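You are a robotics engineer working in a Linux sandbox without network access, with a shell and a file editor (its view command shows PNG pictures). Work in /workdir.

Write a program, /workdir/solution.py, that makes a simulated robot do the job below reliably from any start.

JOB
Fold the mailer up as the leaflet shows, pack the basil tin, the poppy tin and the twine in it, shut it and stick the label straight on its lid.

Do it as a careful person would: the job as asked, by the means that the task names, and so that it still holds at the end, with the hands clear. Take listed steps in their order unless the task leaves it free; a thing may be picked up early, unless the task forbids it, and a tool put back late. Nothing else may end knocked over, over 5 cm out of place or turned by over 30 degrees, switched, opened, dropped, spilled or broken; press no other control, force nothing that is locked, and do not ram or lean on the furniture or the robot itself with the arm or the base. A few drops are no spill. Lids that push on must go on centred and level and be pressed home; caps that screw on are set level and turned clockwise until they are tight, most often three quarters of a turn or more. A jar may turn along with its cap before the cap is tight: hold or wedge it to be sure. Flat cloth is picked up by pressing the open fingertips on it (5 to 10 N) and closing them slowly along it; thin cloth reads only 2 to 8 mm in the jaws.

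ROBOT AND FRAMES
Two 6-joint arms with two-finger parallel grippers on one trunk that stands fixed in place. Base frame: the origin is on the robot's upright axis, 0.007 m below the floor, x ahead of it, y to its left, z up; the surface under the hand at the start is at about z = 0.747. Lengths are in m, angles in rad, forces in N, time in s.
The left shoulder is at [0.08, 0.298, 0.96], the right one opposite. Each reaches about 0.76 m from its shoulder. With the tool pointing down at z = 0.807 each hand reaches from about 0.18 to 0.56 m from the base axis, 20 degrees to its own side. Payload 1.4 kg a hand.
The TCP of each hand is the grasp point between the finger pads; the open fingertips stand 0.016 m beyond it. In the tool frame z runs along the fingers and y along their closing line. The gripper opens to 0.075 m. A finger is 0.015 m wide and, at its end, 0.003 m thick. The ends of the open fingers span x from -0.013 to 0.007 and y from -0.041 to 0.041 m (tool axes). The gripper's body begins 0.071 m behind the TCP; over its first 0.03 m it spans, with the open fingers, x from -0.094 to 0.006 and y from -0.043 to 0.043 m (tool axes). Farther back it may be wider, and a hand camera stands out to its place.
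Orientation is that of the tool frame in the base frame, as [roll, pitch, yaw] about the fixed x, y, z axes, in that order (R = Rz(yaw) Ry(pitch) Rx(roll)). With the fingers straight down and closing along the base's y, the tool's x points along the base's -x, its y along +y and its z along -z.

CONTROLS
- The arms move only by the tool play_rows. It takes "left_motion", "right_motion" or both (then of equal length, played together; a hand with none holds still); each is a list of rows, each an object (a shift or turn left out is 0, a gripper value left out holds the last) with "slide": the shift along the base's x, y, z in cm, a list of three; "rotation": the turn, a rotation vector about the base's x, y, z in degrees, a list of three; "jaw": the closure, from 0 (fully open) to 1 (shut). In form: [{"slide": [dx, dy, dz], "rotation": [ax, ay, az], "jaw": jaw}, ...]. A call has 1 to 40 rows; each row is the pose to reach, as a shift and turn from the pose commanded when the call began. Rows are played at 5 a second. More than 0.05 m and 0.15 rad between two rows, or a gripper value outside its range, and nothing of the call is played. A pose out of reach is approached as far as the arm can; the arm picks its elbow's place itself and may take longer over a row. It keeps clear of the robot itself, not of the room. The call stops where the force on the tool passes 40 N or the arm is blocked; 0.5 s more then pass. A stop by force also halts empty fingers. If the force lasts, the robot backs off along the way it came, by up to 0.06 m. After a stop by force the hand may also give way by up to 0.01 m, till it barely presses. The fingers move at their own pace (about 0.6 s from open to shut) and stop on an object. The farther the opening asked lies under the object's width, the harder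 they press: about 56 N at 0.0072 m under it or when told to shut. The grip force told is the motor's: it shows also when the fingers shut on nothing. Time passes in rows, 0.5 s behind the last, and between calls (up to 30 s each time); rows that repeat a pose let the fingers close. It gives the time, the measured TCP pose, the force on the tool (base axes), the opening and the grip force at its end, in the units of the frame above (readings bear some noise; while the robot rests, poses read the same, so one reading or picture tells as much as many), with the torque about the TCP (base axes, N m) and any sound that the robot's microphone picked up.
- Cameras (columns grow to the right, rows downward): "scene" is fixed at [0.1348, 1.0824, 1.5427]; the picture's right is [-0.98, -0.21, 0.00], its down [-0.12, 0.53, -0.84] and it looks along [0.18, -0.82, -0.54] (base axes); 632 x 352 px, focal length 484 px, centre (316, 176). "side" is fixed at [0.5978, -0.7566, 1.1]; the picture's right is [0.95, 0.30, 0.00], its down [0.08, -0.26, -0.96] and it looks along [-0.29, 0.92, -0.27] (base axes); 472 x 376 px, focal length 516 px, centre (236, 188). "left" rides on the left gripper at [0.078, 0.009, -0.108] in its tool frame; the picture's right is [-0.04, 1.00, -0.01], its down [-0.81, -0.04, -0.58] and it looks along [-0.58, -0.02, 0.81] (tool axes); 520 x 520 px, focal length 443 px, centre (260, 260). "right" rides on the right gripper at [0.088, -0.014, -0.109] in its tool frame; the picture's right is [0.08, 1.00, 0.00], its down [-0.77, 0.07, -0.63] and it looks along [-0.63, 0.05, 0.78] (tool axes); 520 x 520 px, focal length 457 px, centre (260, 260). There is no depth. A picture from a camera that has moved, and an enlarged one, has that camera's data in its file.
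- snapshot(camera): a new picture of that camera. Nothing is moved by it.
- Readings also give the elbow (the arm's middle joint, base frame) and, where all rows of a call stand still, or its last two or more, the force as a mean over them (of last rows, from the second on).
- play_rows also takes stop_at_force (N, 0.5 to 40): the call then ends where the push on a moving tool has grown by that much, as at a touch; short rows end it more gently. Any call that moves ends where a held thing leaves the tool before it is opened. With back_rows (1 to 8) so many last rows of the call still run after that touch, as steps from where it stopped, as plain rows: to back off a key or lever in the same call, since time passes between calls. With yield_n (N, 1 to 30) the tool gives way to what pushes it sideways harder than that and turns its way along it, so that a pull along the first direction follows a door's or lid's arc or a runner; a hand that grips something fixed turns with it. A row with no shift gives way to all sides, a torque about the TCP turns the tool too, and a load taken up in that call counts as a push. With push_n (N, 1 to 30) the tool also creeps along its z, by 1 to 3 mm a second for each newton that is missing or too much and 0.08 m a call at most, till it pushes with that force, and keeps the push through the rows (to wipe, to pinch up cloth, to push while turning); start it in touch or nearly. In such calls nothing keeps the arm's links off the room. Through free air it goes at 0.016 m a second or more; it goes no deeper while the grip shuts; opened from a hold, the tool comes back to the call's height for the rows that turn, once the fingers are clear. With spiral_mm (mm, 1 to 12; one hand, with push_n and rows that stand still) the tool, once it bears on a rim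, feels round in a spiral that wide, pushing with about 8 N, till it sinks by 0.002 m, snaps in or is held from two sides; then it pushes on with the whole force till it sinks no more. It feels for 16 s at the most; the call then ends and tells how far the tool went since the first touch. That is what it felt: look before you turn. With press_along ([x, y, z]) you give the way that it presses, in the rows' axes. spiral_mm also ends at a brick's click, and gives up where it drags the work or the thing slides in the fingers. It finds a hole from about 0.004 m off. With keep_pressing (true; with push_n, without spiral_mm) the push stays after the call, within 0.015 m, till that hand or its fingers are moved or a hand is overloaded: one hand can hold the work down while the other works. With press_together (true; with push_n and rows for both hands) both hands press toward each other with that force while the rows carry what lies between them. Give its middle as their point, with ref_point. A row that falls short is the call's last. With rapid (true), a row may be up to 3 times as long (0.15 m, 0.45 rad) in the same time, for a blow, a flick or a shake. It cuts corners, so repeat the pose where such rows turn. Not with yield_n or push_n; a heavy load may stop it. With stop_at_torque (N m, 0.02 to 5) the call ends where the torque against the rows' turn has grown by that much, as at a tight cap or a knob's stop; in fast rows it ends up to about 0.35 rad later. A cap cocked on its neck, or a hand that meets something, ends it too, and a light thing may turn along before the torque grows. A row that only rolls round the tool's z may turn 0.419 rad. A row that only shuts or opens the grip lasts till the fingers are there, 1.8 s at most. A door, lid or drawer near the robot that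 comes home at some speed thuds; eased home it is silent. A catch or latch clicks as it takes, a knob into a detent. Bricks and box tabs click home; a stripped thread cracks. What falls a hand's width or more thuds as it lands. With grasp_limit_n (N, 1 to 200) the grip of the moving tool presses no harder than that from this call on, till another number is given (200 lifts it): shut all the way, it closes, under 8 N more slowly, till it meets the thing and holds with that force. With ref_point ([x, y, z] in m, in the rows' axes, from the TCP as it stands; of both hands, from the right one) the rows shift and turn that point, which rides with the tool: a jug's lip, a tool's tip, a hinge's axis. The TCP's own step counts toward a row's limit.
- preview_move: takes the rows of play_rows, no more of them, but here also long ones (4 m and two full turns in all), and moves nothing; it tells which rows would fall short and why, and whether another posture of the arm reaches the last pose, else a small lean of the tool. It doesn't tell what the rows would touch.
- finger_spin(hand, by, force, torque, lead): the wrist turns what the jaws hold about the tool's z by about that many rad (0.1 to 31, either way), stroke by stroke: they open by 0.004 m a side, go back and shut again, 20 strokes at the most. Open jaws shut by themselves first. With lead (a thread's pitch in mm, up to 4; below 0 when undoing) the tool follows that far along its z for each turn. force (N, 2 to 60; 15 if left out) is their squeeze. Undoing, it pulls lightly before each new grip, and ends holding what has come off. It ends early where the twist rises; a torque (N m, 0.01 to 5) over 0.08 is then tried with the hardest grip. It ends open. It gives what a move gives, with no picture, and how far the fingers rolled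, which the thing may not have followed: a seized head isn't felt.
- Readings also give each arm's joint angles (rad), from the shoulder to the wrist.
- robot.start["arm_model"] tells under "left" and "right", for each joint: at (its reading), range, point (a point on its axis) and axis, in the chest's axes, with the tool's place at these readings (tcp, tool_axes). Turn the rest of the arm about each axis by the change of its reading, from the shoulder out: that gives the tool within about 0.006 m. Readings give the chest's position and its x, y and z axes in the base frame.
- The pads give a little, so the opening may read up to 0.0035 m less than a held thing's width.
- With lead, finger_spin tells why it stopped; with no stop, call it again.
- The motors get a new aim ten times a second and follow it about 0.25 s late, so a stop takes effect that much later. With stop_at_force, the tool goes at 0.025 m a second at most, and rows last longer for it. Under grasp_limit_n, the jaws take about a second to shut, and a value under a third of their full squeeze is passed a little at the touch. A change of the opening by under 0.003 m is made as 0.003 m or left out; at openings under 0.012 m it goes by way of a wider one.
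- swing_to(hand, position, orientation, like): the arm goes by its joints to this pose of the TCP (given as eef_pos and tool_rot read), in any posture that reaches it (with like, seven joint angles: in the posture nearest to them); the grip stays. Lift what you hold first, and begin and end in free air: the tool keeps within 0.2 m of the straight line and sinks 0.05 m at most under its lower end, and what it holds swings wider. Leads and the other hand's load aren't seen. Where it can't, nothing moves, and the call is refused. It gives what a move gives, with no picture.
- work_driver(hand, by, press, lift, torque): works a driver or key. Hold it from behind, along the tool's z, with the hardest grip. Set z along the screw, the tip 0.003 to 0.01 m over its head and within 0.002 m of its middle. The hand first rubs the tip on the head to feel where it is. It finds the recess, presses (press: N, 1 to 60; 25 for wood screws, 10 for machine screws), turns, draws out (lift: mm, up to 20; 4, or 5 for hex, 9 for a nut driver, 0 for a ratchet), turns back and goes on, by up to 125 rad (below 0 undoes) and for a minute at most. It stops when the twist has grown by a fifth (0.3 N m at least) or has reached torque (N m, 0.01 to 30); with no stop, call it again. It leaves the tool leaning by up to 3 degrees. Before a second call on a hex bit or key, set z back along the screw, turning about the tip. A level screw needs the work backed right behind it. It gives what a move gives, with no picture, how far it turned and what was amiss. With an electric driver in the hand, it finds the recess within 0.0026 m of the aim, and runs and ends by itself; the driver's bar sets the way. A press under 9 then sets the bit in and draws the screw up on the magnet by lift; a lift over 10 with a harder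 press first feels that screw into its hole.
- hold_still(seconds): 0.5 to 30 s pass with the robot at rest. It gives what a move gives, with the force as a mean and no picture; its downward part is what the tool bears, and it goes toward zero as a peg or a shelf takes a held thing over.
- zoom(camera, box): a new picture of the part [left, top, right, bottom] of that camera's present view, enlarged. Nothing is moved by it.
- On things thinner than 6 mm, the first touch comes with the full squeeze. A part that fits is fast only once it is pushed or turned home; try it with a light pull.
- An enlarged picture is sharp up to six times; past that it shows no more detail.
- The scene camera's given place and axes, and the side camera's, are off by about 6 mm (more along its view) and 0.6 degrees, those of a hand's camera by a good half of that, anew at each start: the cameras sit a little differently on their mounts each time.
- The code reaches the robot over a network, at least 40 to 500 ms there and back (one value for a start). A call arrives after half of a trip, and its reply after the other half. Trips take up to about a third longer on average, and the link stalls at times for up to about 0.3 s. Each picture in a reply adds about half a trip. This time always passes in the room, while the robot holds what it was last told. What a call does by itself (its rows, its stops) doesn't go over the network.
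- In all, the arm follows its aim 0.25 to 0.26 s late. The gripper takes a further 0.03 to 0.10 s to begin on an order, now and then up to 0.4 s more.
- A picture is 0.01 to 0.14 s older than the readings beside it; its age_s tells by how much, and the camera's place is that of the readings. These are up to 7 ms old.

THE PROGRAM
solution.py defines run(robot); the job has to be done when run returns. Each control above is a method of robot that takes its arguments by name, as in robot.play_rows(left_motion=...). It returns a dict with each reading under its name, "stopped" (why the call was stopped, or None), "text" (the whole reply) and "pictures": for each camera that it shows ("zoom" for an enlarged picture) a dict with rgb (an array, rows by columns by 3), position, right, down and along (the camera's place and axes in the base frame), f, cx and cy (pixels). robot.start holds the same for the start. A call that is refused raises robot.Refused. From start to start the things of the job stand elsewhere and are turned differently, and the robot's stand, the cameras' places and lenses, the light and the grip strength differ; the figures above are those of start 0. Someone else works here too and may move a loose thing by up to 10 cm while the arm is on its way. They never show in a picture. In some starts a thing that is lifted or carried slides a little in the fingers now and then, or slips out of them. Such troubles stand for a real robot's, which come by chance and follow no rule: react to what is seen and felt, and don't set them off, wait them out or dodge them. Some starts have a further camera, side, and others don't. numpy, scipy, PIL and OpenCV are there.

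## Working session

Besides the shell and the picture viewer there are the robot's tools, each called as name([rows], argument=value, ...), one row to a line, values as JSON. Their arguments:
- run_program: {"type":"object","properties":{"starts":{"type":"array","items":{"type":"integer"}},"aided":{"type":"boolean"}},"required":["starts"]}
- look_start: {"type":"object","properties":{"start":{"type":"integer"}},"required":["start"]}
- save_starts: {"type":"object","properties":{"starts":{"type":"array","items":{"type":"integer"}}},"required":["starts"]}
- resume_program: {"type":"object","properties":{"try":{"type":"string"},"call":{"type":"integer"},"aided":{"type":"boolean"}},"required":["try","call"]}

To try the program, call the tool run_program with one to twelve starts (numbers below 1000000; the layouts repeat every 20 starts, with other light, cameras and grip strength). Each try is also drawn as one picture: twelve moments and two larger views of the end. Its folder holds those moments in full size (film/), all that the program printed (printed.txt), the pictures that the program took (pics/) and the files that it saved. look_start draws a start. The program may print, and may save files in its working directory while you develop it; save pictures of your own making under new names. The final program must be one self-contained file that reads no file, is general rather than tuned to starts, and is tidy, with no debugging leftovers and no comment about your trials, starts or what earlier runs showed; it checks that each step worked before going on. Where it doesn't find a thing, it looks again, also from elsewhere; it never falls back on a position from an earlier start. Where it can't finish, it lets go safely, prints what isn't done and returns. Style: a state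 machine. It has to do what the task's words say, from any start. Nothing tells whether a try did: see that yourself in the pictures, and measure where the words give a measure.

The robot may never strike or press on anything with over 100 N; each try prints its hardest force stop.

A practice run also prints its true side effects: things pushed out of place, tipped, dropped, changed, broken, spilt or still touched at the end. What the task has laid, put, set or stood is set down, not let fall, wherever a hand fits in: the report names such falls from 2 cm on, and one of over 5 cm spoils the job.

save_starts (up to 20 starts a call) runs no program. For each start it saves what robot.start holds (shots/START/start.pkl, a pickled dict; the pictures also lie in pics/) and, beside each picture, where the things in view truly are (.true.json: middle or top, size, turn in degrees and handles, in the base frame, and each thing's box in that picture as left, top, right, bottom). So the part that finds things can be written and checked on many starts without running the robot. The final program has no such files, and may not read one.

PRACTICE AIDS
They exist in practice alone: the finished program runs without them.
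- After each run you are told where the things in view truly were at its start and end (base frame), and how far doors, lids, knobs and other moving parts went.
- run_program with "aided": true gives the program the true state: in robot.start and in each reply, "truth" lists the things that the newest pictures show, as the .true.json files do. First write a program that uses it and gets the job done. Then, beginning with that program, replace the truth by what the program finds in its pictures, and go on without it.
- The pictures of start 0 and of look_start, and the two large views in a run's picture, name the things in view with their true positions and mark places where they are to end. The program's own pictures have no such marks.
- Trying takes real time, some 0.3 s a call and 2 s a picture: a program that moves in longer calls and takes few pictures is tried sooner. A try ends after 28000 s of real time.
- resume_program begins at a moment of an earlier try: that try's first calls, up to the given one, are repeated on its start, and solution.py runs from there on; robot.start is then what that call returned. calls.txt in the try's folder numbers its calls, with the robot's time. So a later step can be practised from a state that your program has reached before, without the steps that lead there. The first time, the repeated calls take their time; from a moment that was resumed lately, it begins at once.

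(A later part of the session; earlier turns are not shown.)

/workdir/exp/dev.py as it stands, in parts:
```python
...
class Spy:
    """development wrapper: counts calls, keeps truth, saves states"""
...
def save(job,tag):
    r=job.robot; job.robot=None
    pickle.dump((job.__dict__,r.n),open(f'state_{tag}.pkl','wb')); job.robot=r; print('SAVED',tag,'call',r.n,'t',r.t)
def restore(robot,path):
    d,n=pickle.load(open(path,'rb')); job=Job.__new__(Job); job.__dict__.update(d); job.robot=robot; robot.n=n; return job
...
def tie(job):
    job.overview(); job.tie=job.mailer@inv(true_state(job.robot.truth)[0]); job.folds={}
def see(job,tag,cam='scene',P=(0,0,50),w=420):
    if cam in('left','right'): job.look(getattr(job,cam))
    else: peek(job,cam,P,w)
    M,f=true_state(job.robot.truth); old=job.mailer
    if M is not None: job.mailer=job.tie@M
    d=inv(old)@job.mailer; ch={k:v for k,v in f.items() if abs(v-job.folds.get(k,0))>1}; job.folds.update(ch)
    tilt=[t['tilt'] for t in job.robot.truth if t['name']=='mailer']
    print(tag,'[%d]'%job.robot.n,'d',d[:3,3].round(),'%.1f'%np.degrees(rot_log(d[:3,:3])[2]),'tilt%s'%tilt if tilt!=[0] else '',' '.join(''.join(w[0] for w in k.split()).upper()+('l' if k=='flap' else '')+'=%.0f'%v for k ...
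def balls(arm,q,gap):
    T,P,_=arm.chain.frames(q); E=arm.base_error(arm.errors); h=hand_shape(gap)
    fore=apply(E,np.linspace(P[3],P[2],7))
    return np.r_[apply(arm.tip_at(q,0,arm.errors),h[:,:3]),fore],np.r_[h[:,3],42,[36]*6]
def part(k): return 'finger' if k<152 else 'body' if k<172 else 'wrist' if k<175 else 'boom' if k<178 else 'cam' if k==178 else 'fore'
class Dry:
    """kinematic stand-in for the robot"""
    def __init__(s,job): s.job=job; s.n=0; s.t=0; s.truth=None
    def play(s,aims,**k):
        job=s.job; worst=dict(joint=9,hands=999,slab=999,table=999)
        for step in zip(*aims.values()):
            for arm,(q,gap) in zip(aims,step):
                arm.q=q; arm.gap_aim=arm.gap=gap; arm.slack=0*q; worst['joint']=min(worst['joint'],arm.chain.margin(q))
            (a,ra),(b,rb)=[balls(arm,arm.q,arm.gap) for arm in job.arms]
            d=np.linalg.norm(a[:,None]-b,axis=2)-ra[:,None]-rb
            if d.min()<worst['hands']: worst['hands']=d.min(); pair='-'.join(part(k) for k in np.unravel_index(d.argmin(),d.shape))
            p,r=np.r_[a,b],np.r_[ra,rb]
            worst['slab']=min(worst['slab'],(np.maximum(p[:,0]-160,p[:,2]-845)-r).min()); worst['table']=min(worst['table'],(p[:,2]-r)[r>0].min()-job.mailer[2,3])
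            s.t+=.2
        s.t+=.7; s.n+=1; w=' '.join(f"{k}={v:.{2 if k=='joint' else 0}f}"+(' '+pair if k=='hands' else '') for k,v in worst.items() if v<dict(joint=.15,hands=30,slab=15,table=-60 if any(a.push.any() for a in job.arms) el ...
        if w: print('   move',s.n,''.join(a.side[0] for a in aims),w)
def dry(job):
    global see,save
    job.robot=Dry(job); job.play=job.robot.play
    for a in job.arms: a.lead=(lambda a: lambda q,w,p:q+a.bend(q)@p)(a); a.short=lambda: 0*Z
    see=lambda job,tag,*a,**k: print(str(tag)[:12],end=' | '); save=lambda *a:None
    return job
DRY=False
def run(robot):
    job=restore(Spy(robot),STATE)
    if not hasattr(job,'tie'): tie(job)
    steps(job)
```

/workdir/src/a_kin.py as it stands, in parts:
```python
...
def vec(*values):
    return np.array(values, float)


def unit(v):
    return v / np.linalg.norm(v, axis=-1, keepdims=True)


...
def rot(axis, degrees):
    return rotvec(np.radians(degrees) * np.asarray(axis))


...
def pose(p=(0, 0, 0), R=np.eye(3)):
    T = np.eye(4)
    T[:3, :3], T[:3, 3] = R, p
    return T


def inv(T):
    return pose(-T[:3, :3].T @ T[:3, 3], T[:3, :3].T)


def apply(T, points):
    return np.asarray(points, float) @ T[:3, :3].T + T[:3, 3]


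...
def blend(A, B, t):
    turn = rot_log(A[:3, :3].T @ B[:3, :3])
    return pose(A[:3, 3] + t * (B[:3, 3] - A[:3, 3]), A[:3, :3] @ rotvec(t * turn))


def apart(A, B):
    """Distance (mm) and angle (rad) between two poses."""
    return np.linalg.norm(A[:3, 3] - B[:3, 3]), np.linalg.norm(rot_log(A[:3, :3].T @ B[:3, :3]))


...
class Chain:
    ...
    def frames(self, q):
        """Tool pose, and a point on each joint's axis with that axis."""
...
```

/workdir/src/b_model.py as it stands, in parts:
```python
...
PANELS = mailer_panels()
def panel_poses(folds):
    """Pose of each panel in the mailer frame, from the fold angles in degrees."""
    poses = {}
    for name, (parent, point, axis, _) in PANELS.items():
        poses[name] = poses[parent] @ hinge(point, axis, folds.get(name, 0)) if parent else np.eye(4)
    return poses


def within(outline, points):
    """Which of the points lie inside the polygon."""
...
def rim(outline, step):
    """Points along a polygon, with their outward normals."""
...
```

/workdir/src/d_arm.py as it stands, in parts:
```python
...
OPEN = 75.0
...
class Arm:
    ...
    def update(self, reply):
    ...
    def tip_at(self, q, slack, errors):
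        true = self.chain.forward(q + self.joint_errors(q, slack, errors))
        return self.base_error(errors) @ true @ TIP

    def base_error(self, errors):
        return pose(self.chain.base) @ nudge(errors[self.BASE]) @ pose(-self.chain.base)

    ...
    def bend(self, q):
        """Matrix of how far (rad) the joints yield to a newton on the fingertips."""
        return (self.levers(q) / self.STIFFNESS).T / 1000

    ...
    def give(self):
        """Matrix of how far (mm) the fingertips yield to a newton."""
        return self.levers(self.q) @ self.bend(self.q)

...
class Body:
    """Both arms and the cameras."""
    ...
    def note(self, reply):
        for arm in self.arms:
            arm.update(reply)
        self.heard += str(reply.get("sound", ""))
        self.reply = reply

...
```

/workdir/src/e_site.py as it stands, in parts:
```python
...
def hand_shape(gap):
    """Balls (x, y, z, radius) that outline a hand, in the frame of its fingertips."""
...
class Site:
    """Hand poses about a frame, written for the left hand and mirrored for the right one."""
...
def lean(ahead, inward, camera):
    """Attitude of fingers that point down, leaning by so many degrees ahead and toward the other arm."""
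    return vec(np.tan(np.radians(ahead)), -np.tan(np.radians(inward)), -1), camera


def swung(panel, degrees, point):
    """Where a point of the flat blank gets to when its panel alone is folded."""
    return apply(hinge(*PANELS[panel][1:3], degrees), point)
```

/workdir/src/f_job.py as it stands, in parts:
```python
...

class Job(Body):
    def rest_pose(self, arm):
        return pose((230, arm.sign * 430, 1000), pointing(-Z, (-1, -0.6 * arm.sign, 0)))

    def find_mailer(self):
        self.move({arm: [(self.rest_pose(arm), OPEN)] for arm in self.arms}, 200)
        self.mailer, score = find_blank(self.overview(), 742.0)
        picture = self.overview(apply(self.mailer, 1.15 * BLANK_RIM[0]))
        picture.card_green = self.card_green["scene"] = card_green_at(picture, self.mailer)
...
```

```bash
cd /workdir && mkdir -p old && cp -r exp old/exp1 && rm exp/e*.py && python3 - <<'P'
s=open('exp/dev.py').read()
i=s.index('def balls(')
s=s[:i]+'''def balls(arm,q,gap):
    T,P,_=arm.chain.frames(q); E=arm.base_error(arm.errors); h=hand_shape(gap)
    fore=apply(E,np.linspace(P[3],P[2],7))
    return np.r_[apply(arm.tip_at(q,0,arm.errors),h[:,:3]),fore],np.r_[h[:,3],42,[36]*6]
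def part(k): return 'finger' if k<152 else 'body' if k<172 else 'wrist' if k<175 else 'boom' if k<178 else 'cam' if k==178 else 'fore'
def sdf(p,gap):
    x,y,b=p[:,0],np.abs(p[:,1]),-p[:,2]
    def box(*d): d=np.array(d); return np.linalg.norm(np.maximum(d,0),axis=0)+np.minimum(d.max(0),0)
    reach=np.interp(b,(0,22,42,57),(7,29,55,94)); th=np.interp(b,(0,27,69),(1.6,6.5,23.7))
    return {'f':box(np.maximum(x-6.5,(-reach-x)*np.where(b<57,.65,1)),np.maximum(gap/2-y,y-gap/2-th),np.maximum(-b,b-80)),
      'body':box(np.maximum(x-6,-94-x),y-43,np.maximum(80-b,b-104)),'wrist':box(np.hypot(x+44,y)-35,np.maximum(100-b,b-220)),
      'boom':box(np.maximum(-10-x,x-60),np.hypot(y,b-124)-8),'cam':np.sqrt((x-85)**2+y**2+(b-124)**2)-25}
SURF={}
for _n,_p in PANELS.items():
    _o=np.array(_p[3]); _g=np.stack(np.meshgrid(np.arange(_o[:,0].min(),_o[:,0].max(),4),np.arange(_o[:,1].min(),_o[:,1].max(),4),0.),-1).reshape(-1,3)
    SURF[_n]=np.r_[_g[within(_p[3],_g)],rim(_p[3],3)[0]]
def abbr(k): return ''.join(w[0] for w in k.split()).upper()+('l' if k=='flap' else 'loor' if k=='floor' else '')
def clearance(M,folds,tip,gap,skip=14):
    out={}
    for n,T in panel_poses(folds).items():
        p=apply(inv(tip)@M@T,SURF[n]); p=p[-p[:,2]>skip]
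        if len(p):
            k,d=min(sdf(p,gap).items(),key=lambda kv:kv[1].min()); out[n]=(d.min()-1.5,k+('%d'%-p[d.argmin(),2] if k=='f' else ''))
    return out
class Dry:
    """kinematic stand-in for the robot"""
    def __init__(s,job): s.job=job; s.n=0; s.t=0; s.truth=None; s.note=''
    def move(s,paths,*a,**k):
        job=s.job; worst={}; f0=dict(job.folds); seq=getattr(job,'planned',None) or [f0]*99; job.planned=None
        for arm,path in paths.items():
            T0,g0,fa=arm.goal,arm.gap_aim,f0
            for w,fb in zip(path,seq):
                e=[g0,0,T0]
                for p in w if isinstance(w,tuple) else [w]: e[np.ndim(p)]=p
                for t in np.linspace(0,1,2+int(apart(T0,e[2])[0]/12+apart(T0,e[2])[1]*8))[1:]:
                    f={n:fa.get(n,0)+t*(fb.get(n,0)-fa.get(n,0)) for n in PANELS}
                    for n,v in clearance(job.mailer,f,blend(T0,e[2],t),g0+t*(e[0]-g0)).items():
                        key=arm.side[0]+':'+abbr(n); worst[key]=min(worst.get(key,(99,'')),v)
                T0,g0,fa=e[2],e[0],fb
        s.note=' '.join(f'{k}={d:.0f}({p})' for k,(d,p) in worst.items() if d<(6 if p[0]=='f' else 10))
        Body.move(job,paths,*a,**k)
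    def play(s,aims,**k):
        job=s.job; worst=dict(joint=9,hands=999,slab=999,table=999)
        for step in zip(*aims.values()):
            for arm,(q,gap) in zip(aims,step):
                arm.q=q; arm.gap_aim=arm.gap=gap; arm.slack=0*q; m=np.minimum(q-arm.chain.low,arm.chain.high-q)
                if m.min()<worst['joint']: worst['joint']=m.min(); jn=m.argmin()
            (a,ra),(b,rb)=[balls(arm,arm.q,arm.gap) for arm in job.arms]
            d=np.linalg.norm(a[:,None]-b,axis=2)-ra[:,None]-rb
            if d.min()<worst['hands']: worst['hands']=d.min(); pair='-'.join(part(k) for k in np.unravel_index(d.argmin(),d.shape))
            p,r=np.r_[a,b],np.r_[ra,rb]
            worst['slab']=min(worst['slab'],(np.maximum(p[:,0]-160,p[:,2]-845)-r).min()); worst['table']=min(worst['table'],(p[:,2]-r)[r>0].min()-job.mailer[2,3])
            s.t+=.2
        s.t+=.7; s.n+=1; w=' '.join(f"{k}={v:.{2 if k=='joint' else 0}f}"+(' '+pair if k=='hands' else f'#{jn}' if k=='joint' else '') for k,v in worst.items() if v<dict(joint=.15,hands=30,slab=15,table=-60 if any(a.push.any() for a in job.arms) else 8)[k])
        if w or s.note:
            import traceback; fr=[f for f in traceback.extract_stack() if f.name not in('move','play','<module>','steps','<lambda>')]
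            print('  ',s.n,''.join(a.side[0] for a in aims),'/'.join(f.name for f in fr[-2:]),w,s.note); s.note=''
def dry(job):
    global see,save
    job.robot=Dry(job); job.play=job.robot.play; job.move=job.robot.move; job.settle=lambda *a,**k:None
    for a in job.arms: a.lead=(lambda a: lambda q,w,p:q+a.bend(q)@p)(a); a.short=lambda: 0*Z
    see=lambda job,tag,*a,**k: None; save=lambda *a:None
    return job
DRY=False
VIEW=['side',(0,0,60),440]
Job.survey=lambda s,*a,**k: see(s,'survey',*VIEW)
def trace(s,tag):
    M,f=s.mailer,dict(s.folds); see(s,tag,*VIEW); s.mailer,s.folds=M,f
Job.trace=trace
def run(robot):
    job=restore(Spy(robot),STATE)
    if not hasattr(job,'tie'): tie(job)
    job.folds={n:job.folds.get(n,0) for n in PANELS}
    try: steps(job)
    except (Trouble,robot.Refused) as e: print('TROUBLE',e); job.survey()
'''
s=s.replace("ch={k:v for k,v in f.items() if abs(v-job.folds.get(k,0))>1}; job.folds.update(ch)","shown=job.__dict__.setdefault('shown',dict(job.folds)); ch={k:v for k,v in f.items() if abs(v-shown.get(k,0))>1.5}; shown.update(ch); job.folds.update(f)")
open('exp/dev.py','w').write(s)
s=open('src/f_job.py').read().replace('class Job(Body)','class Setup(Body)'); open('src/f_job.py','w').write(s)
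P
cat > exp/lib.py <<'P'
P
sed -i "s/job.folds=getattr(job,'folds',{})/job.folds={n:getattr(job,'folds',{}).get(n,0) for n in PANELS}/; s/^steps(job)/steps(job); print('calls',job.robot.n,'time',round(job.robot.t))/" dry
cat > src/g_fold.py <<'P'
# ----------------------------------------------------------------- folding

# Torque (N mm) at which each kind of crease yields.
CREASE = {"front": 215, "back": 215, "lid": 195, "flap": 185, "ear": 45, "outer": 110, "top": 105, "inner": 105, "wing": 95}
SIDEWAYS = lean(0, 35, Y)


def sprung(degrees):
    """The angle to which a crease springs back."""
    return 0.58 * max(0, degrees - 12)


def at_angle(value, degrees):
    return value(degrees) if callable(value) else value


def ramp(angles, values):
    return lambda degrees: np.interp(degrees, angles, values)


class Folding(Setup):
    def site(self, arm, offset=0 * Z):
        return Site(pose(offset) @ self.mailer @ pose(1.0 * Z), arm)

    def other(self, arm):
        return self.left if arm is self.right else self.right

    def seen_from(self, arm):
        """The folds as they are for this arm's site, in which its own side is the left one."""
        swap = {"left": arm.side, "right": self.other(arm).side}
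        return {name: self.folds[" ".join(swap.get(word, word) for word in name.split())] for name in PANELS}

    def spot(self, arm, panel, point, **folds):
        return apply(panel_poses({**self.seen_from(arm), **folds})[panel], point)

    def work(self, arm, path, speed=30, **options):
        """Moves one hand while the other, if it holds the mailer down, pushes back as hard."""
        holder, paths, push = self.other(arm), {arm: path}, arm.push
        if holder.push[2] < -5:
            paths[holder] = []
            for waypoint in path:
                push = next((part for part in waypoint if np.ndim(part) == 1), push)
                paths[holder].append(vec(*(-0.7 * push[:2]), holder.push[2]))
        self.move(paths, speed, **options)

    def hold(self, arm, point, attitude, gap=0, press=22):
        site = self.site(arm)
        self.move({arm: [site(point + 15 * Z, attitude, gap)]}, 150)
        self.move({arm: [site(point + 3 * Z, attitude, gap), -press * Z]}, 50)

    def release(self, arm, lift=20):
        self.move({arm: [0 * Z, pose(lift * Z) @ arm.goal]}, 100)

    def sweep(self, arm, crease, point, angles, attitude, gap=0, finger=None, along=0, panel=None, most=5, offset=0 * Z):
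        """Carries a fingertip round a crease, pushing as hard as the crease needs, and harder where it falls short."""
        site, folds, name = self.site(arm, offset), self.seen_from(arm), crease.replace("left", arm.side)
        _, pivot, axis, _ = PANELS[crease]
        rest, extra = self.rests.get(name, folds[crease]), 0.0
        for first, last in zip(angles, angles[1:]):
            path, self.planned = [], []
            for degrees in np.linspace(first, last, 2 + int(abs(last - first) / 12))[1:]:
                poses = panel_poses({**folds, crease: degrees})
                tip = apply(poses[panel or crease], at_angle(point, degrees))
                turn = poses[crease][:3, :3] @ axis
                way = np.cross(turn, tip - apply(poses[crease], pivot))
                load = np.interp(degrees, (rest, max(rest, 0) / 0.58 + 12), (0, 1))
                push = CREASE[crease.split()[-1]] * load / np.linalg.norm(way) + extra * min(1, 3 * load)
                force = push * unit(way) + at_angle(along, degrees) * np.cross(turn, unit(way)) * (last > first)
                path.append(site(tip, at_angle(attitude, degrees), at_angle(gap, degrees), finger) + site.force(*force))
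                self.planned.append({**self.folds, name: max(rest, degrees)})
            self.work(arm, path, 30 if last > first else 60)
            self.folds[name], rest = max(rest, last), max(rest, sprung(last))
            way = site.force(*unit(way))[0]
            short = arm.short() @ way
            extra = np.clip(extra + short / (way @ arm.give() @ way), -1, most)
            self.trace('%s %d f%.1f short %.0f' % (abbr(name), last, push, short))

    rests = {}

    def drag(self, goal):
        def at(mailer, arm, height):
            return Site(mailer, arm)((0, 188, height), SIDEWAYS, OPEN)

        self.move({arm: [at(self.mailer, arm, 90), at(self.mailer, arm, 15)] for arm in self.arms}, 150)
        self.move({arm: [at(self.mailer, arm, 2), -3 * Z] for arm in self.arms}, 40)
        self.planned = None
        start, self.mailer = self.mailer, goal
        self.move({arm: [at(goal, arm, 2) + (3 * unit((at(goal, arm, 2)[0] - arm.goal)[:3, 3] + 1e-6) - 3 * Z,), -3 * Z]
                   for arm in self.arms}, 40)
        self.move({arm: [0 * Z, at(goal, arm, 90)] for arm in self.arms}, 100)
        self.survey()

    def raise_front(self, arm):
        attitude, y, depth = lean(15, 10, Y), 32, 11
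        self.move({arm: [self.site(arm)((-116, y, 5), attitude, 30, -X)]}, 60)

        def point(degrees):
            slant = np.radians(min(90, degrees + 15))
            return -108.7 + depth * np.sin(slant), y, -1.5 - depth * np.cos(slant)

        self.sweep(arm, "front", point, (14, 15, 40, 70, 100, 125, 140, 152, 70), attitude, 30, -X,
                   along=ramp((25, 60, 130, 160), (5, 1.5, 1.5, 0)))
        self.move({arm: [self.site(arm)((-80, y, 80), attitude, 30, -X)]}, 100)


class Job(Folding):
    pass


P
cat > exp/e1.py <<'P'
STATE='/workdir/runs/036_start11/state_pried.pkl'
def steps(job):
    L,R=job.arms; VIEW[1:]=(-20,0,40),300
    job.release(L,12); job.hold(L,(24,45,0),lean(0,38,-X),press=23)
    job.raise_front(R); job.release(L,80); job.survey()
    job.drag(pose((335,0,job.mailer[2,3]))); save(job,'front')
P
./dry e1
```

```text
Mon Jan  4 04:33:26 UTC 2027
   1 l release hands=15 cam-finger table=-8 Traceback (most recent call last):
  File "<stdin>", line 6, in <module>
  File "<string>", line 1016, in steps
  File "<string>", line 799, in hold
  File "<string>", line 977, in move
  File "<string>", line 977, in <genexpr>
IndexError: string index out of range
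```

```bash
cd /workdir && sed -i "s/worst.get(key,(99,''))/worst.get(key,(99,'-'))/" exp/dev.py && ./dry e1
```

```text
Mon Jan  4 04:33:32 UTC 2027
   1 l release hands=15 cam-finger table=-8 
   14 l release table=-4 
calls 18 time 35
```

resume_program(try="036_start11", call=99, aided=true)

```text
start 11: the program ran to its end; ended at 241 s after 28 calls; force stops 0; side effects: none; picture: runs/038_start11/film.png
truly, at the start (base frame, m): mailer middle [0.361, -0.058, 0.743], turned -74.0 degrees; basil tin middle [0.692, 0.145, 0.751], turned -6.0 degrees; mailer inside top [0.365, -0.057, 0.744], turned -74.0 degrees; poppy tin middle [0.63, 0.215, 0.751], turned 133.0 degrees; twine middle [0.678, 0.315, 0.751], turned 63.0 degrees; label middle [0.569, -0.436, 0.816], turned -69.0 degrees; mailer right outer wall middle [0.398, -0.184, 0.743], turned to -0.0 degrees (shut 90.0, open 0.0); mailer right front ear middle [0.319, -0.2, 0.743], turned to -0.0 degrees (shut 90.0, open 0.0); mailer right wall top middle [0.406, -0.214, 0.743], turned to 0.0 degrees (shut 90.0, open 0.0); mailer right inner wall middle [0.415, -0.243, 0.743], turned to 0.0 degrees (shut 90.0, open 0.0); mailer front wall middle [0.283, -0.081, 0.743], turned to -0.0 degrees (shut 90.0, open 0.0); mailer right back ear middle [0.472, -0.154, 0.743], turned to 0.0 degrees (shut 90.0, open 0.0); mailer back wall middle [0.439, -0.035, 0.743], turned to -0.0 degrees (shut 90.0, open 0.0); mailer right lid wing middle [0.548, -0.12, 0.743], turned to 0.0 degrees (shut 90.0, open 0.0); mailer lid middle [0.516, -0.013, 0.743], turned to -0.0 degrees (shut 90.0, open 0.0); mailer left front ear middle [0.249, 0.037, 0.743], turned to -0.0 degrees (shut 90.0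, open 0.0)
truly, at the end (base frame, m): mailer middle [0.346, 0.006, 0.743], turned -89.0 degrees; basil tin middle [0.692, 0.145, 0.751], turned -6.0 degrees; mailer inside top [0.35, 0.006, 0.744], turned -89.0 degrees; poppy tin middle [0.63, 0.215, 0.751], turned 133.0 degrees; twine middle [0.678, 0.315, 0.751], turned 63.0 degrees; label middle [0.569, -0.436, 0.816], turned -69.0 degrees; mailer left inner wall middle [0.342, 0.198, 0.743], turned to 0.0 degrees (shut 90.0, open 0.0); mailer right inner wall middle [0.35, -0.186, 0.743], turned to 0.0 degrees (shut 90.0, open 0.0); mailer right wall top middle [0.349, -0.156, 0.743], turned to -0.0 degrees (shut 90.0, open 0.0); mailer left wall top middle [0.343, 0.168, 0.743], turned to -0.0 degrees (shut 90.0, open 0.0); mailer right front ear middle [0.282, -0.119, 0.766], turned to -7.8 degrees (shut 90.0, open 0.0); mailer right outer wall middle [0.349, -0.125, 0.743], turned to -0.0 degrees (shut 90.0, open 0.0); mailer left front ear middle [0.277, 0.128, 0.766], turned to -7.8 degrees (shut 90.0, open 0.0); mailer left outer wall middle [0.343, 0.137, 0.743], turned to -0.0 degrees (shut 90.0, open 0.0); mailer left back ear middle [0.423, 0.131, 0.743], turned to 0.1 degrees (shut 90.0, open 0.0); mailer right back ear middle [0.429, -0.116, 0.743], turned to 0.0 degrees (shut 90.0, open 0.0)
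truly, parts that move: mailer right outer wall turns from 90 (shut) to 0 (open) degrees: -0 at the start, -0.1 to 0.2 on the way, -0 at the end; mailer right front ear turns from 90 (shut) to 0 (open) degrees: -0 at the start, -20.5 to -0 on the way, -7.8 at the end; mailer right wall top turns from 90 (shut) to 0 (open) degrees: 0 at the start, -0.1 to 0 on the way, -0 at the end; mailer right inner wall turns from 90 (shut) to 0 (open) degrees: 0 at the start, 0 to 0.1 on the way, 0 at the end; mailer front wall turns from 90 (shut) to 0 (open) degrees: -0 at the start, -0 to 144.2 on the way, 69.4 at the end; mailer right back ear turns from 90 (shut) to 0 (open) degrees: 0 at the start, 0 to 0 on the way, 0 at the end; mailer back wall turns from 90 (shut) to 0 (open) degrees: -0 at the start, -0 to 0.2 on the way, -0 at the end; mailer right lid wing turns from 90 (shut) to 0 (open) degrees: 0 at the start, 0 to 0 on the way, 0 at the end
F 15 f0.5 short -1 [105] d [-0. -0.  0.] -0.1  F=8 | l[18 51 -2]F[ 5  1 24] r[-92 -28   8]F[-10  -3   3]
F 40 f4.1 short 5 [107] d [-0. -0. -0.] 0.0  F=29 | l[18 51 -2]F[ 6  2 26] r[-87 -28  27]F[-7  1 -3]
F 70 f5.3 short 13 [109] d [ 2. -1. -0.] 0.9  F=52 | l[18 51 -2]F[ 6  1 24] r[-72 -29  44]F[-11  -2   2]
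F 100 f7.0 short -5 [111] d [ 2. -1. -0.] 0.9  F=105 | l[18 51 -2]F[ 6  1 24] r[-30 -29  52]F[-7 -2  2]
F 125 f6.2 short -3 [113] d [ 1. -1.  0.] 0.9  F=130 | l[18 51 -3]F[ 4  1 24] r[-13 -29  43]F[-6 -1  5]
F 140 f5.3 short 3 [115] d [ 1. -1.  0.] 0.9  F=139 LFE=-8 RFE=-8 | l[19 51 -2]F[ 4  1 25] r[ -8 -29  39]F[-7 -2  8]
F 152 f6.7 short 8 [117] d [ 1. -1.  0.] 0.9  F=144 LFE=-20 RFE=-20 | l[19 51 -2]F[ 4  2 25] r[ -5 -29  35]F[-8 -3 12]
F 70 f0.0 short -10 [119] d [ 2. -1. -0.] 0.9  F=69 RFE=-8 LFE=-8 | l[22 53 -2]F[ 0  0 26] r[-49 -29  48]F[ 3  3 -2]
survey [122] d [ 2. -1. -0.] 0.9   | l[27 48 86]F[ 0  0 -2] r[-64 -36  87]F[ 0 -1 -2]
survey [127] d [18. -2.  0.] 1.2   | l[ -9 189  92]F[ 0  0 -2] r[ -15 -186   92]F[ 0 -1 -2]
SAVED front call 127 t 240.4
```

```bash
cd /workdir && cat > exp/e2.py <<'P'
STATE='/workdir/runs/036_start11/state_pried.pkl'
def steps(job):
    L,R=job.arms; VIEW[1:]=(-40,-60,20),180
    job.release(L,12); job.hold(L,(24,45,0),lean(0,38,-X),press=23)
    att,y,depth=lean(15,10,Y),32,11
    job.move({R:[job.site(R)((-116,y,5),att,30,-X)]},60)
    def point(a):
        s=np.radians(min(90,a+15)); return -108.7+depth*np.sin(s),y,-1.5-depth*np.cos(s)
    al=ramp((25,60,130,160),(5,1.5,1.5,0))
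    job.sweep(R,'front',point,(14,15,60,100,140),att,30,-X,along=al)
    job.note(job.robot.hold_still(seconds=20)); job.trace('dwell')
    job.rests={'front':75}; job.sweep(R,'front',point,(140,50),att,30,-X)
    job.rests={'front':60}; job.sweep(R,'front',point,(50,140,70,140,70,140,50),att,30,-X,along=al)
    job.sweep(R,'front',point,(50,150),att,30,-X,along=al); s=job.site(R)
    for a,f in((160,10),(168,16),(172,22)):
        job.work(R,[s(swung('front',a,point(a)),att,30,-X)+s.force(*rot(Y,a)@(f*Z))]); job.trace(f)
    job.rests={'front':100}; job.sweep(R,'front',point,(160,55),att,30,-X)
    job.note(job.robot.hold_still(seconds=20)); job.trace('dwell')
P
./dry e2 2>&1 | tail -3; ./mk e2
```

```text
  File "<stdin>", line 6, in <module>
  File "<string>", line 1023, in steps
AttributeError: 'Dry' object has no attribute 'hold_still'
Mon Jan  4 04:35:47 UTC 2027
```

resume_program(try="036_start11", call=99, aided=true)

```text
start 11: the program ran to its end; ended at 301 s after 40 calls; force stops 0; side effects: post mailer is still touched; post mailer front is still touched; picture: runs/039_start11/film.png
truly, at the start (base frame, m): mailer middle [0.361, -0.058, 0.743], turned -74.0 degrees; basil tin middle [0.692, 0.145, 0.751], turned -6.0 degrees; mailer inside top [0.365, -0.057, 0.744], turned -74.0 degrees; poppy tin middle [0.63, 0.215, 0.751], turned 133.0 degrees; twine middle [0.678, 0.315, 0.751], turned 63.0 degrees; label middle [0.569, -0.436, 0.816], turned -69.0 degrees; mailer right outer wall middle [0.398, -0.184, 0.743], turned to -0.0 degrees (shut 90.0, open 0.0); mailer right front ear middle [0.319, -0.2, 0.743], turned to -0.0 degrees (shut 90.0, open 0.0); mailer right wall top middle [0.406, -0.214, 0.743],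 turned to 0.0 degrees (shut 90.0, open 0.0); mailer right inner wall middle [0.415, -0.243, 0.743], turned to 0.0 degrees (shut 90.0, open 0.0); mailer front wall middle [0.283, -0.081, 0.743], turned to -0.0 degrees (shut 90.0, open 0.0); mailer right back ear middle [0.472, -0.154, 0.743], turned to 0.0 degrees (shut 90.0, open 0.0); mailer back wall middle [0.439, -0.035, 0.743], turned to -0.0 degrees (shut 90.0, open 0.0); mailer right lid wing middle [0.548, -0.12, 0.743], turned to 0.0 degrees (shut 90.0, open 0.0); mailer lid middle [0.516, -0.013, 0.743], turned to -0.0 degrees (shut 90.0, open 0.0); mailer left front ear middle [0.249, 0.037, 0.743], turned to -0.0 degrees (shut 90.0, open 0.0)
truly, at the end (base frame, m): mailer middle [0.386, 0.004, 0.743], turned -85.0 degrees; basil tin middle [0.692, 0.145, 0.751], turned -6.0 degrees; mailer inside top [0.39, 0.005, 0.744], turned -85.0 degrees; poppy tin middle [0.63, 0.215, 0.751], turned 133.0 degrees; twine middle [0.678, 0.315, 0.751], turned 63.0 degrees; label middle [0.569, -0.436, 0.816], turned -69.0 degrees; mailer front wall middle [0.329, -0.001, 0.77], turned to 84.5 degrees (shut 90.0, open 0.0); mailer left outer wall middle [0.374, 0.135, 0.743], turned to 0.0 degrees (shut 90.0, open 0.0); mailer back wall middle [0.467, 0.012, 0.743], turned to 0.0 degrees (shut 90.0, open 0.0); mailer left back ear middle [0.455, 0.135, 0.743], turned to 0.1 degrees (shut 90.0, open 0.0); mailer right front ear middle [0.324, -0.119, 0.767], turned to -43.0 degrees (shut 90.0, open 0.0); mailer left wall top middle [0.371, 0.166, 0.743], turned to -0.0 degrees (shut 90.0, open 0.0); mailer left front ear middle [0.303, 0.115, 0.767], turned to -43.0 degrees (shut 90.0, open 0.0); mailer right outer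 wall middle [0.398, -0.126, 0.743], turned to 0.1 degrees (shut 90.0, open 0.0); mailer left inner wall middle [0.369, 0.196, 0.743], turned to 0.0 degrees (shut 90.0, open 0.0); mailer left lid wing middle [0.537, 0.131, 0.743], turned to 0.0 degrees (shut 90.0, open 0.0)
truly, parts that move: mailer right outer wall turns from 90 (shut) to 0 (open) degrees: -0 at the start, -0 to 0.2 on the way, 0.1 at the end; mailer right front ear turns from 90 (shut) to 0 (open) degrees: -0 at the start, -78.9 to -0 on the way, -43 at the end; mailer right wall top turns from 90 (shut) to 0 (open) degrees: 0 at the start, -0.1 to 0 on the way, -0.1 at the end; mailer right inner wall turns from 90 (shut) to 0 (open) degrees: 0 at the start, 0 to 0 on the way, 0 at the end; mailer front wall turns from 90 (shut) to 0 (open) degrees: -0 at the start, -0 to 161.6 on the way, 84.5 at the end; mailer right back ear turns from 90 (shut) to 0 (open) degrees: 0 at the start, 0 to 0 on the way, 0 at the end; mailer back wall turns from 90 (shut) to 0 (open) degrees: -0 at the start, -0 to 0.2 on the way, 0 at the end; mailer right lid wing turns from 90 (shut) to 0 (open) degrees: 0 at the start, 0 to 0 on the way, 0 at the end
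F 15 f0.5 short -1 [105] d [-0. -0.  0.] -0.0  F=8 | l[18 51 -2]F[ 6  0 23] r[-92 -28   8]F[-10  -3   3]
F 60 f4.3 short 14 [107] d [ 1. -0. -0.] 0.4  F=41 | l[18 51 -2]F[ 6  2 25] r[-80 -29  36]F[-8  1 -3]
F 100 f6.2 short 0 [109] d [ 1. -1.  0.] 0.4  F=100 | l[17 51 -3]F[ 4  2 26] r[-34 -29  51]F[-8 -2  3]
F 140 f6.3 short 3 [111] d [ 1. -0.  0.] 0.4  F=139 LFE=-9 RFE=-9 | l[19 51 -2]F[ 5  1 24] r[ -9 -30  37]F[-9 -2  9]
dwell [113] d [ 1. -0. -0.] 0.5  LFE=-11 RFE=-11 | l[18 51 -2]F[ 4  1 24] r[ -9 -30  36]F[-7 -2  8]
F 50 f0.0 short 2 [115] d [ 1. -1. -0.] 0.5  F=78 RFE=-1 LFE=-1 | l[19 52 -2]F[ 2  2 26] r[-74 -33  34]F[ 2  2 -2]
F 140 f4.9 short 4 [117] d [ 1. -1. -0.] 0.5  F=138 LFE=-7 RFE=-7 | l[18 51 -2]F[ 3  2 24] r[-11 -27  36]F[-8 -2  8]
F 70 f0.0 short 0 [119] d [ 1. -1.  0.] 0.5  F=83 RFE=-1 LFE=-1 | l[20 51 -1]F[ 0  4 26] r[-57 -34  44]F[ 3  2 -2]
F 140 f6.7 short 3 [121] d [ 1. -1.  0.] 0.5  F=140 LFE=-10 RFE=-10 | l[18 51 -2]F[ 5  0 23] r[-10 -31  35]F[-8 -2  8]
F 70 f0.0 short -1 [123] d [ 1. -1.  0.] 0.5  F=83 RFE=-1 LFE=-1 | l[20 51 -1]F[ 0  2 26] r[-56 -35  44]F[ 3  2 -2]
F 140 f7.8 short 2 [125] d [ 1. -1. -0.] 0.5  F=140 LFE=-11 RFE=-11 | l[18 51 -1]F[ 5  2 25] r[-10 -31  35]F[-9 -3  8]
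F 50 f0.0 short -2 [127] d [ 1. -1.  0.] 0.6  F=81 RFE=-1 LFE=-1 | l[21 52 -2]F[ 1 -1 25] r[-72 -36  36]F[ 3  1 -2]
F 150 f4.9 short 8 [129] d [ 1. -1.  0.] 0.6  F=142 LFE=-14 RFE=-14 | l[19 51 -2]F[ 1  1 25] r[-10 -28  34]F[-8 -2 10]
10 [131] d [ 1. -1. -0.] 0.6  F=148 LFE=-32 RFE=-32 | l[19 51 -2]F[ 2  0 25] r[ -6 -28  30]F[-9 -1 17]
16 [133] d [ 1. -1. -0.] 0.6  F=161 LFE=-78 RFE=-78 | l[19 52 -2]F[ 3 -1 25] r[ -3 -28  21]F[-7 -2 22]
22 [135] d [ 1. -1.  0.] 0.6   | l[19 52 -2]F[ 2  1 25] r[ -4 -29  16]F[-8 -2 30]
F 55 f0.0 short -1 [137] d [ 1. -1. -0.] 0.5  F=84 RFE=-43 LFE=-43 | l[21 52 -2]F[ 1  0 28] r[-69 -32  38]F[ 3  2 -1]
dwell [139] d [ 1. -1. -0.] 0.5   | l[21 52 -2]F[ 1 -1 27] r[-69 -31  38]F[ 3  1 -1]
```

```bash
cd /workdir && python3 - <<'P'
s=open('src/g_fold.py').read()
s=s.replace('''

class Job(Folding):''','''
    def pry(self, arm, crease, edge, attitude, gap, push, angles, panel=None):
        """Lifts a flat panel off the table by pushing the outer finger against its cut edge."""
        out = np.cross(Z, PANELS[crease][2])
        site = self.site(arm)
        self.move({arm: [site(edge + 6 * out + 18 * Z, attitude(0), gap, out)]}, 150)
        self.move({arm: [site(edge + 5 * out, attitude(0), gap, out), -2 * Z]}, 30)
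        offset = -arm.short() * Z
        site = self.site(arm, offset)
        self.work(arm, [site(edge, attitude(0), gap, out) + site.force(*(-push * out - 2 * Z)), site.force(*(-push * out))])
        across = site.force(*out)[0]
        self.sweep(arm, crease, edge, angles, attitude, gap, out, push, panel, 1, offset - across * (across @ arm.short()))
        self.work(arm, [(0 * Z,), site(swung(crease, 0.8 * angles[-1], edge + 14 * out), attitude(angles[-1]), gap, out)], 60)

    def raise_back(self, arm):
        holder, hook = self.other(arm), lean(0, 58, -X)
        self.hold(holder, (130, 50, 0), lean(0, 30, Y), OPEN, 14)
        self.pry(arm, "left wing", vec(168, 139.3, 0), lambda a: lean(14, 12 - 0.6 * a, -X), 30, 6, (0, 15, 30))
        self.release(holder, 30)
        self.hold(holder, (-5, 25, 0), lean(0, 30, Y), 40, 20)
        site = self.site(arm)
        self.move({arm: [site((165, 160, 30), hook), site((165, 160, 15), hook)]}, 120)
        self.move({arm: [site((165, 148, 0), hook), site((160, 108, -0.5), hook), site((126, 103, -0.5), hook)]}, 30)
        self.sweep(arm, "back", (126, 103, -4), (0, 25, 50, 75, 28), hook)
        self.release(holder)
        self.hold(holder, (0, 188, 0), SIDEWAYS, OPEN, 24)
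        self.survey()
        site = self.site(arm)
        self.move({arm: [site(swung("back", 28, (116, y, -10)), hook) for y in (90, 76)]}, 30)
        self.sweep(arm, "back", (116, 76, -7), (28, 60, 90, 115, 135, 145, 146, 70), hook,
                   along=ramp((30, 60, 130, 160), (0, 2.5, 2.5, 0)), most=8)
        self.move({arm: [site((100, 180, 60), hook)]}, 80)
        self.release(holder, 80)


class Job(Folding):''')
s=s.replace("self.work(arm, path, 30 if last > first else 60)","self.work(arm, path)")
open('src/g_fold.py','w').write(s)
P
cat > exp/e3.py <<'P'
STATE='/workdir/runs/038_start11/state_front.pkl'
def steps(job):
    L,R=job.arms; VIEW[1:]=(40,0,70),440
    job.move({R:[job.site(R)((100,170,90),lean(10,15,vec(-1,.5,0)))],L:[job.site(L)((100,100,90),SIDEWAYS)]},150)
    job.raise_back(R); job.survey(); save(job,'back')
P
./dry e3
```

```text
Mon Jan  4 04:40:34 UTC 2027
   14 r raise_back  r:RW=-6(f33)
   15 rl sweep/work  r:RW=-4(f41)
   16 rl sweep/work  r:RW=-0(f20)
   17 rl sweep/work  r:RW=2(f42)
   18 rl sweep/work  r:RW=-0(f25)
   22 r raise_back  r:L=-2(f24) r:RW=-10(f69)
   23 rl sweep/work  r:B=4(f16) r:L=-4(f22) r:RW=-13(f66)
   24 rl sweep/work  r:L=-4(f22) r:RW=-6(body) l:LW=3(f56)
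   25 rl sweep/work  r:L=-0(f17) r:RW=1(f16) l:LW=4(f56)
   26 rl sweep/work  r:L=4(f16) r:RW=4(f15)
   29 rl sweep/work  r:L=-3(f22) r:RW=-3(f22) l:LW=3(f56)
calls 31 time 65
```

resume_program(try="038_start11", call=127, aided=true)

```text
start 11: the program ran to its end; ended at 325 s after 46 calls; force stops 0; side effects: none; picture: runs/040_start11/film.png
truly, at the start (base frame, m): mailer middle [0.361, -0.058, 0.743], turned -74.0 degrees; basil tin middle [0.692, 0.145, 0.751], turned -6.0 degrees; mailer inside top [0.365, -0.057, 0.744], turned -74.0 degrees; poppy tin middle [0.63, 0.215, 0.751], turned 133.0 degrees; twine middle [0.678, 0.315, 0.751], turned 63.0 degrees; label middle [0.569, -0.436, 0.816], turned -69.0 degrees; mailer right outer wall middle [0.398, -0.184, 0.743], turned to -0.0 degrees (shut 90.0, open 0.0); mailer right front ear middle [0.319, -0.2, 0.743], turned to -0.0 degrees (shut 90.0, open 0.0); mailer right wall top middle [0.406, -0.214, 0.743], turned to 0.0 degrees (shut 90.0, open 0.0); mailer right inner wall middle [0.415, -0.243, 0.743], turned to 0.0 degrees (shut 90.0, open 0.0); mailer front wall middle [0.283, -0.081, 0.743], turned to -0.0 degrees (shut 90.0, open 0.0); mailer right back ear middle [0.472, -0.154, 0.743], turned to 0.0 degrees (shut 90.0, open 0.0); mailer back wall middle [0.439, -0.035, 0.743], turned to -0.0 degrees (shut 90.0, open 0.0); mailer right lid wing middle [0.548, -0.12, 0.743], turned to 0.0 degrees (shut 90.0, open 0.0); mailer lid middle [0.516, -0.013, 0.743], turned to -0.0 degrees (shut 90.0, open 0.0); mailer left front ear middle [0.249, 0.037, 0.743], turned to -0.0 degrees (shut 90.0, open 0.0)
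truly, at the end (base frame, m): mailer middle [0.347, 0.006, 0.743], turned -89.0 degrees; basil tin middle [0.692, 0.145, 0.751], turned -6.0 degrees; mailer inside top [0.351, 0.006, 0.744], turned -89.0 degrees; poppy tin middle [0.63, 0.215, 0.751], turned 133.0 degrees; twine middle [0.678, 0.315, 0.751], turned 63.0 degrees; label middle [0.569, -0.436, 0.816], turned -69.0 degrees; mailer left inner wall middle [0.343, 0.198, 0.743], turned to 0.1 degrees (shut 90.0, open 0.0); mailer right back ear middle [0.429, -0.116, 0.743], turned to 0.0 degrees (shut 90.0, open 0.0); mailer left wall top middle [0.343, 0.167, 0.743], turned to -0.2 degrees (shut 90.0, open 0.0); mailer left outer wall middle [0.344, 0.137, 0.743], turned to 0.0 degrees (shut 90.0, open 0.0); mailer right lid wing middle [0.511, -0.102, 0.751], turned to 23.4 degrees (shut 90.0, open 0.0); mailer left front ear middle [0.278, 0.127, 0.766], turned to -7.8 degrees (shut 90.0, open 0.0); mailer right inner wall middle [0.35, -0.187, 0.743], turned to 0.0 degrees (shut 90.0, open 0.0); mailer right wall top middle [0.35, -0.156, 0.743], turned to -0.0 degrees (shut 90.0, open 0.0); mailer right outer wall middle [0.349, -0.125, 0.743], turned to 0.0 degrees (shut 90.0, open 0.0); mailer left back ear middle [0.424, 0.131, 0.743], turned to 0.1 degrees (shut 90.0, open 0.0)
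truly, parts that move: mailer right outer wall turns from 90 (shut) to 0 (open) degrees: -0 at the start, -0.1 to 0.2 on the way, 0 at the end; mailer right front ear turns from 90 (shut) to 0 (open) degrees: -0 at the start, -20.5 to -0 on the way, -7.8 at the end; mailer right wall top turns from 90 (shut) to 0 (open) degrees: 0 at the start, -0.1 to 0 on the way, -0 at the end; mailer right inner wall turns from 90 (shut) to 0 (open) degrees: 0 at the start, 0 to 0.1 on the way, 0 at the end; mailer front wall turns from 90 (shut) to 0 (open) degrees: -0 at the start, -0 to 144.2 on the way, 69.4 at the end; mailer right back ear turns from 90 (shut) to 0 (open) degrees: 0 at the start, 0 to 0 on the way, 0 at the end; mailer back wall turns from 90 (shut) to 0 (open) degrees: -0 at the start, -0 to 11.6 on the way, 0.1 at the end; mailer right lid wing turns from 90 (shut) to 0 (open) degrees: 0 at the start, 0 to 38.5 on the way, 23.4 at the end
RW 15 f2.0 short 0 [135] d [ 0. -0.  0.] 0.1  RW=14 | l[127  49   4]F[-2  6 22] r[ 165 -121   15]F[-6 -8  0]
RW 30 f2.1 short 4 [137] d [ 0. -0.  0.] 0.0  RW=26 | l[127  49   4]F[-2  5 20] r[ 165 -118   21]F[-6 -9  0]
B 25 f3.0 short 4 [145] d [ 0. -0. -0.] 0.1  RW=38 B=12 L=3 | l[-14  30   1]F[-2  1 26] r[ 124 -111   25]F[ 5 -3 -4]
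B 50 f3.9 short -10 [147] d [ 0. -0. -0.] 0.1  RW=23 B=0 | l[-13  29   2]F[-2  2 26] r[  93 -101   58]F[ 4 -2 -1]
B 75 f2.0 short -9 [149] d [ 0. -0. -0.] 0.1   | l[-13  29   1]F[-1  1 26] r[  67 -102   70]F[ 4 -1 -2]
B 28 f0.0 short -1 [151] d [ 0. -0. -0.] 0.1  L=-0 | l[-14  29   1]F[-2  2 26] r[ 116 -103   31]F[-5  2  2]
survey [155] d [ 0. -0. -0.] 0.1   | l[ -9 190   1]F[-1 -2 26] r[ 117 -102   31]F[-5  2  1]
B 60 f3.4 short -8 [158] d [-0.  0. -0.] 0.0   | l[ -3 190   3]F[-5 -1 27] r[ 77 -75  46]F[ 4 -1 -2]
B 90 f2.4 short -14 [160] d [-0.  0. -0.] 0.0   | l[ -6 191   2]F[-4 -1 29] r[ 45 -79  50]F[ 3 -1 -2]
B 115 f2.4 short -15 [162] d [-0.  0.  0.] 0.0   | l[ -7 190   0]F[-4  0 29] r[ 23 -82  45]F[ 3 -2 -2]
B 135 f2.4 short -14 [164] d [-0.  0.  0.] 0.0   | l[ -8 191   1]F[-4 -1 29] r[  9 -83  35]F[ 4 -1 -2]
B 145 f2.4 short -13 [166] d [-0.  0.  0.] 0.0   | l[ -8 190   0]F[-3 -1 29] r[  1 -82  30]F[0 0 2]
B 146 f2.4 short -11 [168] d [-0.  0.  0.] 0.0   | l[ -7 190   0]F[-3 -1 29] r[  3 -81  30]F[0 0 1]
B 70 f0.0 short -1 [170] d [-0.  0. -0.] 0.0   | l[ -8 191   0]F[-2 -1 28] r[ 81 -75  58]F[-4  0  2]
survey [173] d [ 0. -0.  0.] -0.1   | l[  2 188  86]F[-1 -2 -2] r[ 100 -181   61]F[-3  3  1]
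SAVED back call 173 t 324.1
```

```bash
cd /workdir && python3 - <<'P'
s=open('src/g_fold.py').read()
i=s.index('    def raise_back'); j=s.index('\n\nclass Job')
s=s[:i]+'''    def raise_back(self, arm):
        def fork(degrees):
            return lean(0, 66, rot(Y, -np.clip(degrees - 5, 0, 85)) @ -X)

        holder, lower, gap = self.other(arm), X - Z, ramp((0, 60), (70, 30))
        self.hold(holder, (130, 50, 0), lean(0, 30, Y), OPEN, 14)
        self.pry(arm, "left wing", vec(168, 139.3, 0), lambda a: lean(14, 12 - 0.5 * a, -X), 30, 6, (0, 15, 38))
        self.release(holder, 30)
        self.hold(holder, (-5, 25, 0), lean(0, 30, Y), 40, 20)
        site = self.site(arm)
        self.move({arm: [site((155, 160, z), fork(0), 70, lower) for z in (35, 15)]}, 120)
        self.move({arm: [site((155, 150, 0), fork(0), 70, lower), -1.5 * Z]}, 30)
        self.trace('landed')
        self.work(arm, [site((155, 72, 0), fork(0), 70, lower) + site.force(0, -3, -1.5)], 40)
        self.trace('under')
        self.sweep(arm, "back", (155, 72, -4), (0, 25, 50, 75, 30), fork, gap, lower, most=2)
        self.release(holder)
        self.hold(holder, (0, 188, 0), SIDEWAYS, OPEN, 22)
        self.sweep(arm, "back", (155, 72, -4), (30, 60, 90, 115, 135, 146, 147, 75), fork, gap, lower,
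                   along=ramp((30, 60, 130, 160), (0, 1, 1, 0)), most=3)
        self.move({arm: [site(swung("back", 75, (155, 170, -4)), fork(75), 30, lower)]}, 80)
        self.release(holder, 80)
'''+s[j:]
open('src/g_fold.py','w').write(s)
P
./dry e3; python3 - <<'P'
import pickle
s=pickle.load(open('/workdir/shots/11/start.pkl','rb')); print(s['arm_model']['left']['range'])
P
```

```text
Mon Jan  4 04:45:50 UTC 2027
   15 rl raise_back/work  r:RW=-6(f36) r:L=2(f15)
   16 rl sweep/work  r:L=-5(f25) r:RW=-5(f30)
   17 rl sweep/work  r:L=-5(f25) r:Fl=3(f34) r:RW=-4(f24)
   18 rl sweep/work  r:L=-4(f21) r:Fl=3(f36) r:RW=-3(f21)
   19 rl sweep/work  r:L=-4(f24) r:Fl=3(f36) r:RW=-4(f21)
   23 rl sweep/work  r:L=-4(f24) r:Fl=3(f35) r:RW=-4(f23)
   24 rl sweep/work  r:L=-3(f21) r:Fl=3(f37) r:RW=-5(f66) l:LW=3(f56)
   25 rl sweep/work  r:L=-4(f33) r:Fl=-6(f38) r:RW=-10(f55) l:LW=4(f56)
   26 rl sweep/work  r:L=-7(f39) r:Fl=-4(f34) r:RW=-8(f45)
   27 rl sweep/work  r:L=-5(f28) r:RI=9(cam) r:RW=-5(f30)
   28 rl sweep/work  r:L=-4(f26) r:RI=7(cam) r:RW=-4(f25)
   29 rl sweep/work  r:L=-7(f37) r:Fl=-7(f37) r:RW=-11(f55) l:LW=3(f55)
   30 r raise_back  r:RW=-9(f49)
calls 31 time 72
[[-2.58309, 3.01942], [-1.53589, 2.05949], [0.0, 0.0], [0.03491, 3.05433], [-1.53589, 1.53589], [0.03491, 3.10669], [-2.05949, 2.05949]]
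```

```bash
cd /workdir && python3 - <<'P'
s=open('src/g_fold.py').read()
i=s.index('        self.sweep(arm, "back", (155, 72, -4), (0'); j=s.index('\n\nclass Job')
s=s[:i]+'''        self.sweep(arm, "back", (155, 72, -11), (8, 25, 50, 78, 35), fork, gap, lower, most=2)
        hook = lean(0, 62, -X)
        self.move({arm: [site(swung("back", 35, (155, 160, -11)), fork(35), gap(35), lower)]
                   + [site(swung("back", 27, (145, y, -10)), hook) for y in (160, 76)]}, 100)
        self.trace('hooked')
        self.release(holder)
        self.hold(holder, (0, 188, 0), lean(0, 40, Y), OPEN, 22)
        self.sweep(arm, "back", (145, 76, -8), (30, 60, 90, 115, 132, 142, 143, 75), hook,
                   along=ramp((30, 60, 130, 160), (0, 1, 1, 0)), most=3)
        self.move({arm: [site(swung("back", 72, (145, 170, -8)), hook)]}, 80)
        self.release(holder, 80)
'''+s[j:]
open('src/g_fold.py','w').write(s)
P
./dry e3
```

```text
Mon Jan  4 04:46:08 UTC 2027
   15 rl raise_back/work  r:RW=-6(f36) r:L=2(f15)
   16 rl sweep/work  r:L=-4(f22) r:RW=-5(f27)
   17 rl sweep/work  r:L=-0(f23) r:RW=0(f23)
   18 rl sweep/work  r:L=2(f22) r:RW=-6(f69)
   19 rl sweep/work  r:L=1(f22) r:RW=-5(f70)
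   20 r raise_back  r:RW=-3(body)
   24 rl sweep/work  r:L=-4(f21) r:RW=-8(f60)
   25 rl sweep/work  r:L=-4(f21) r:RW=-4(f21)
   26 rl sweep/work  r:L=0(f17) r:RW=1(f16)
   27 rl sweep/work  r:L=3(f16) r:RW=4(f15)
   28 rl sweep/work  r:L=6(f15)
   30 rl sweep/work  r:L=-2(f22) r:RW=-1(f22)
   31 r raise_back  r:RW=4(f15)
calls 32 time 73
```

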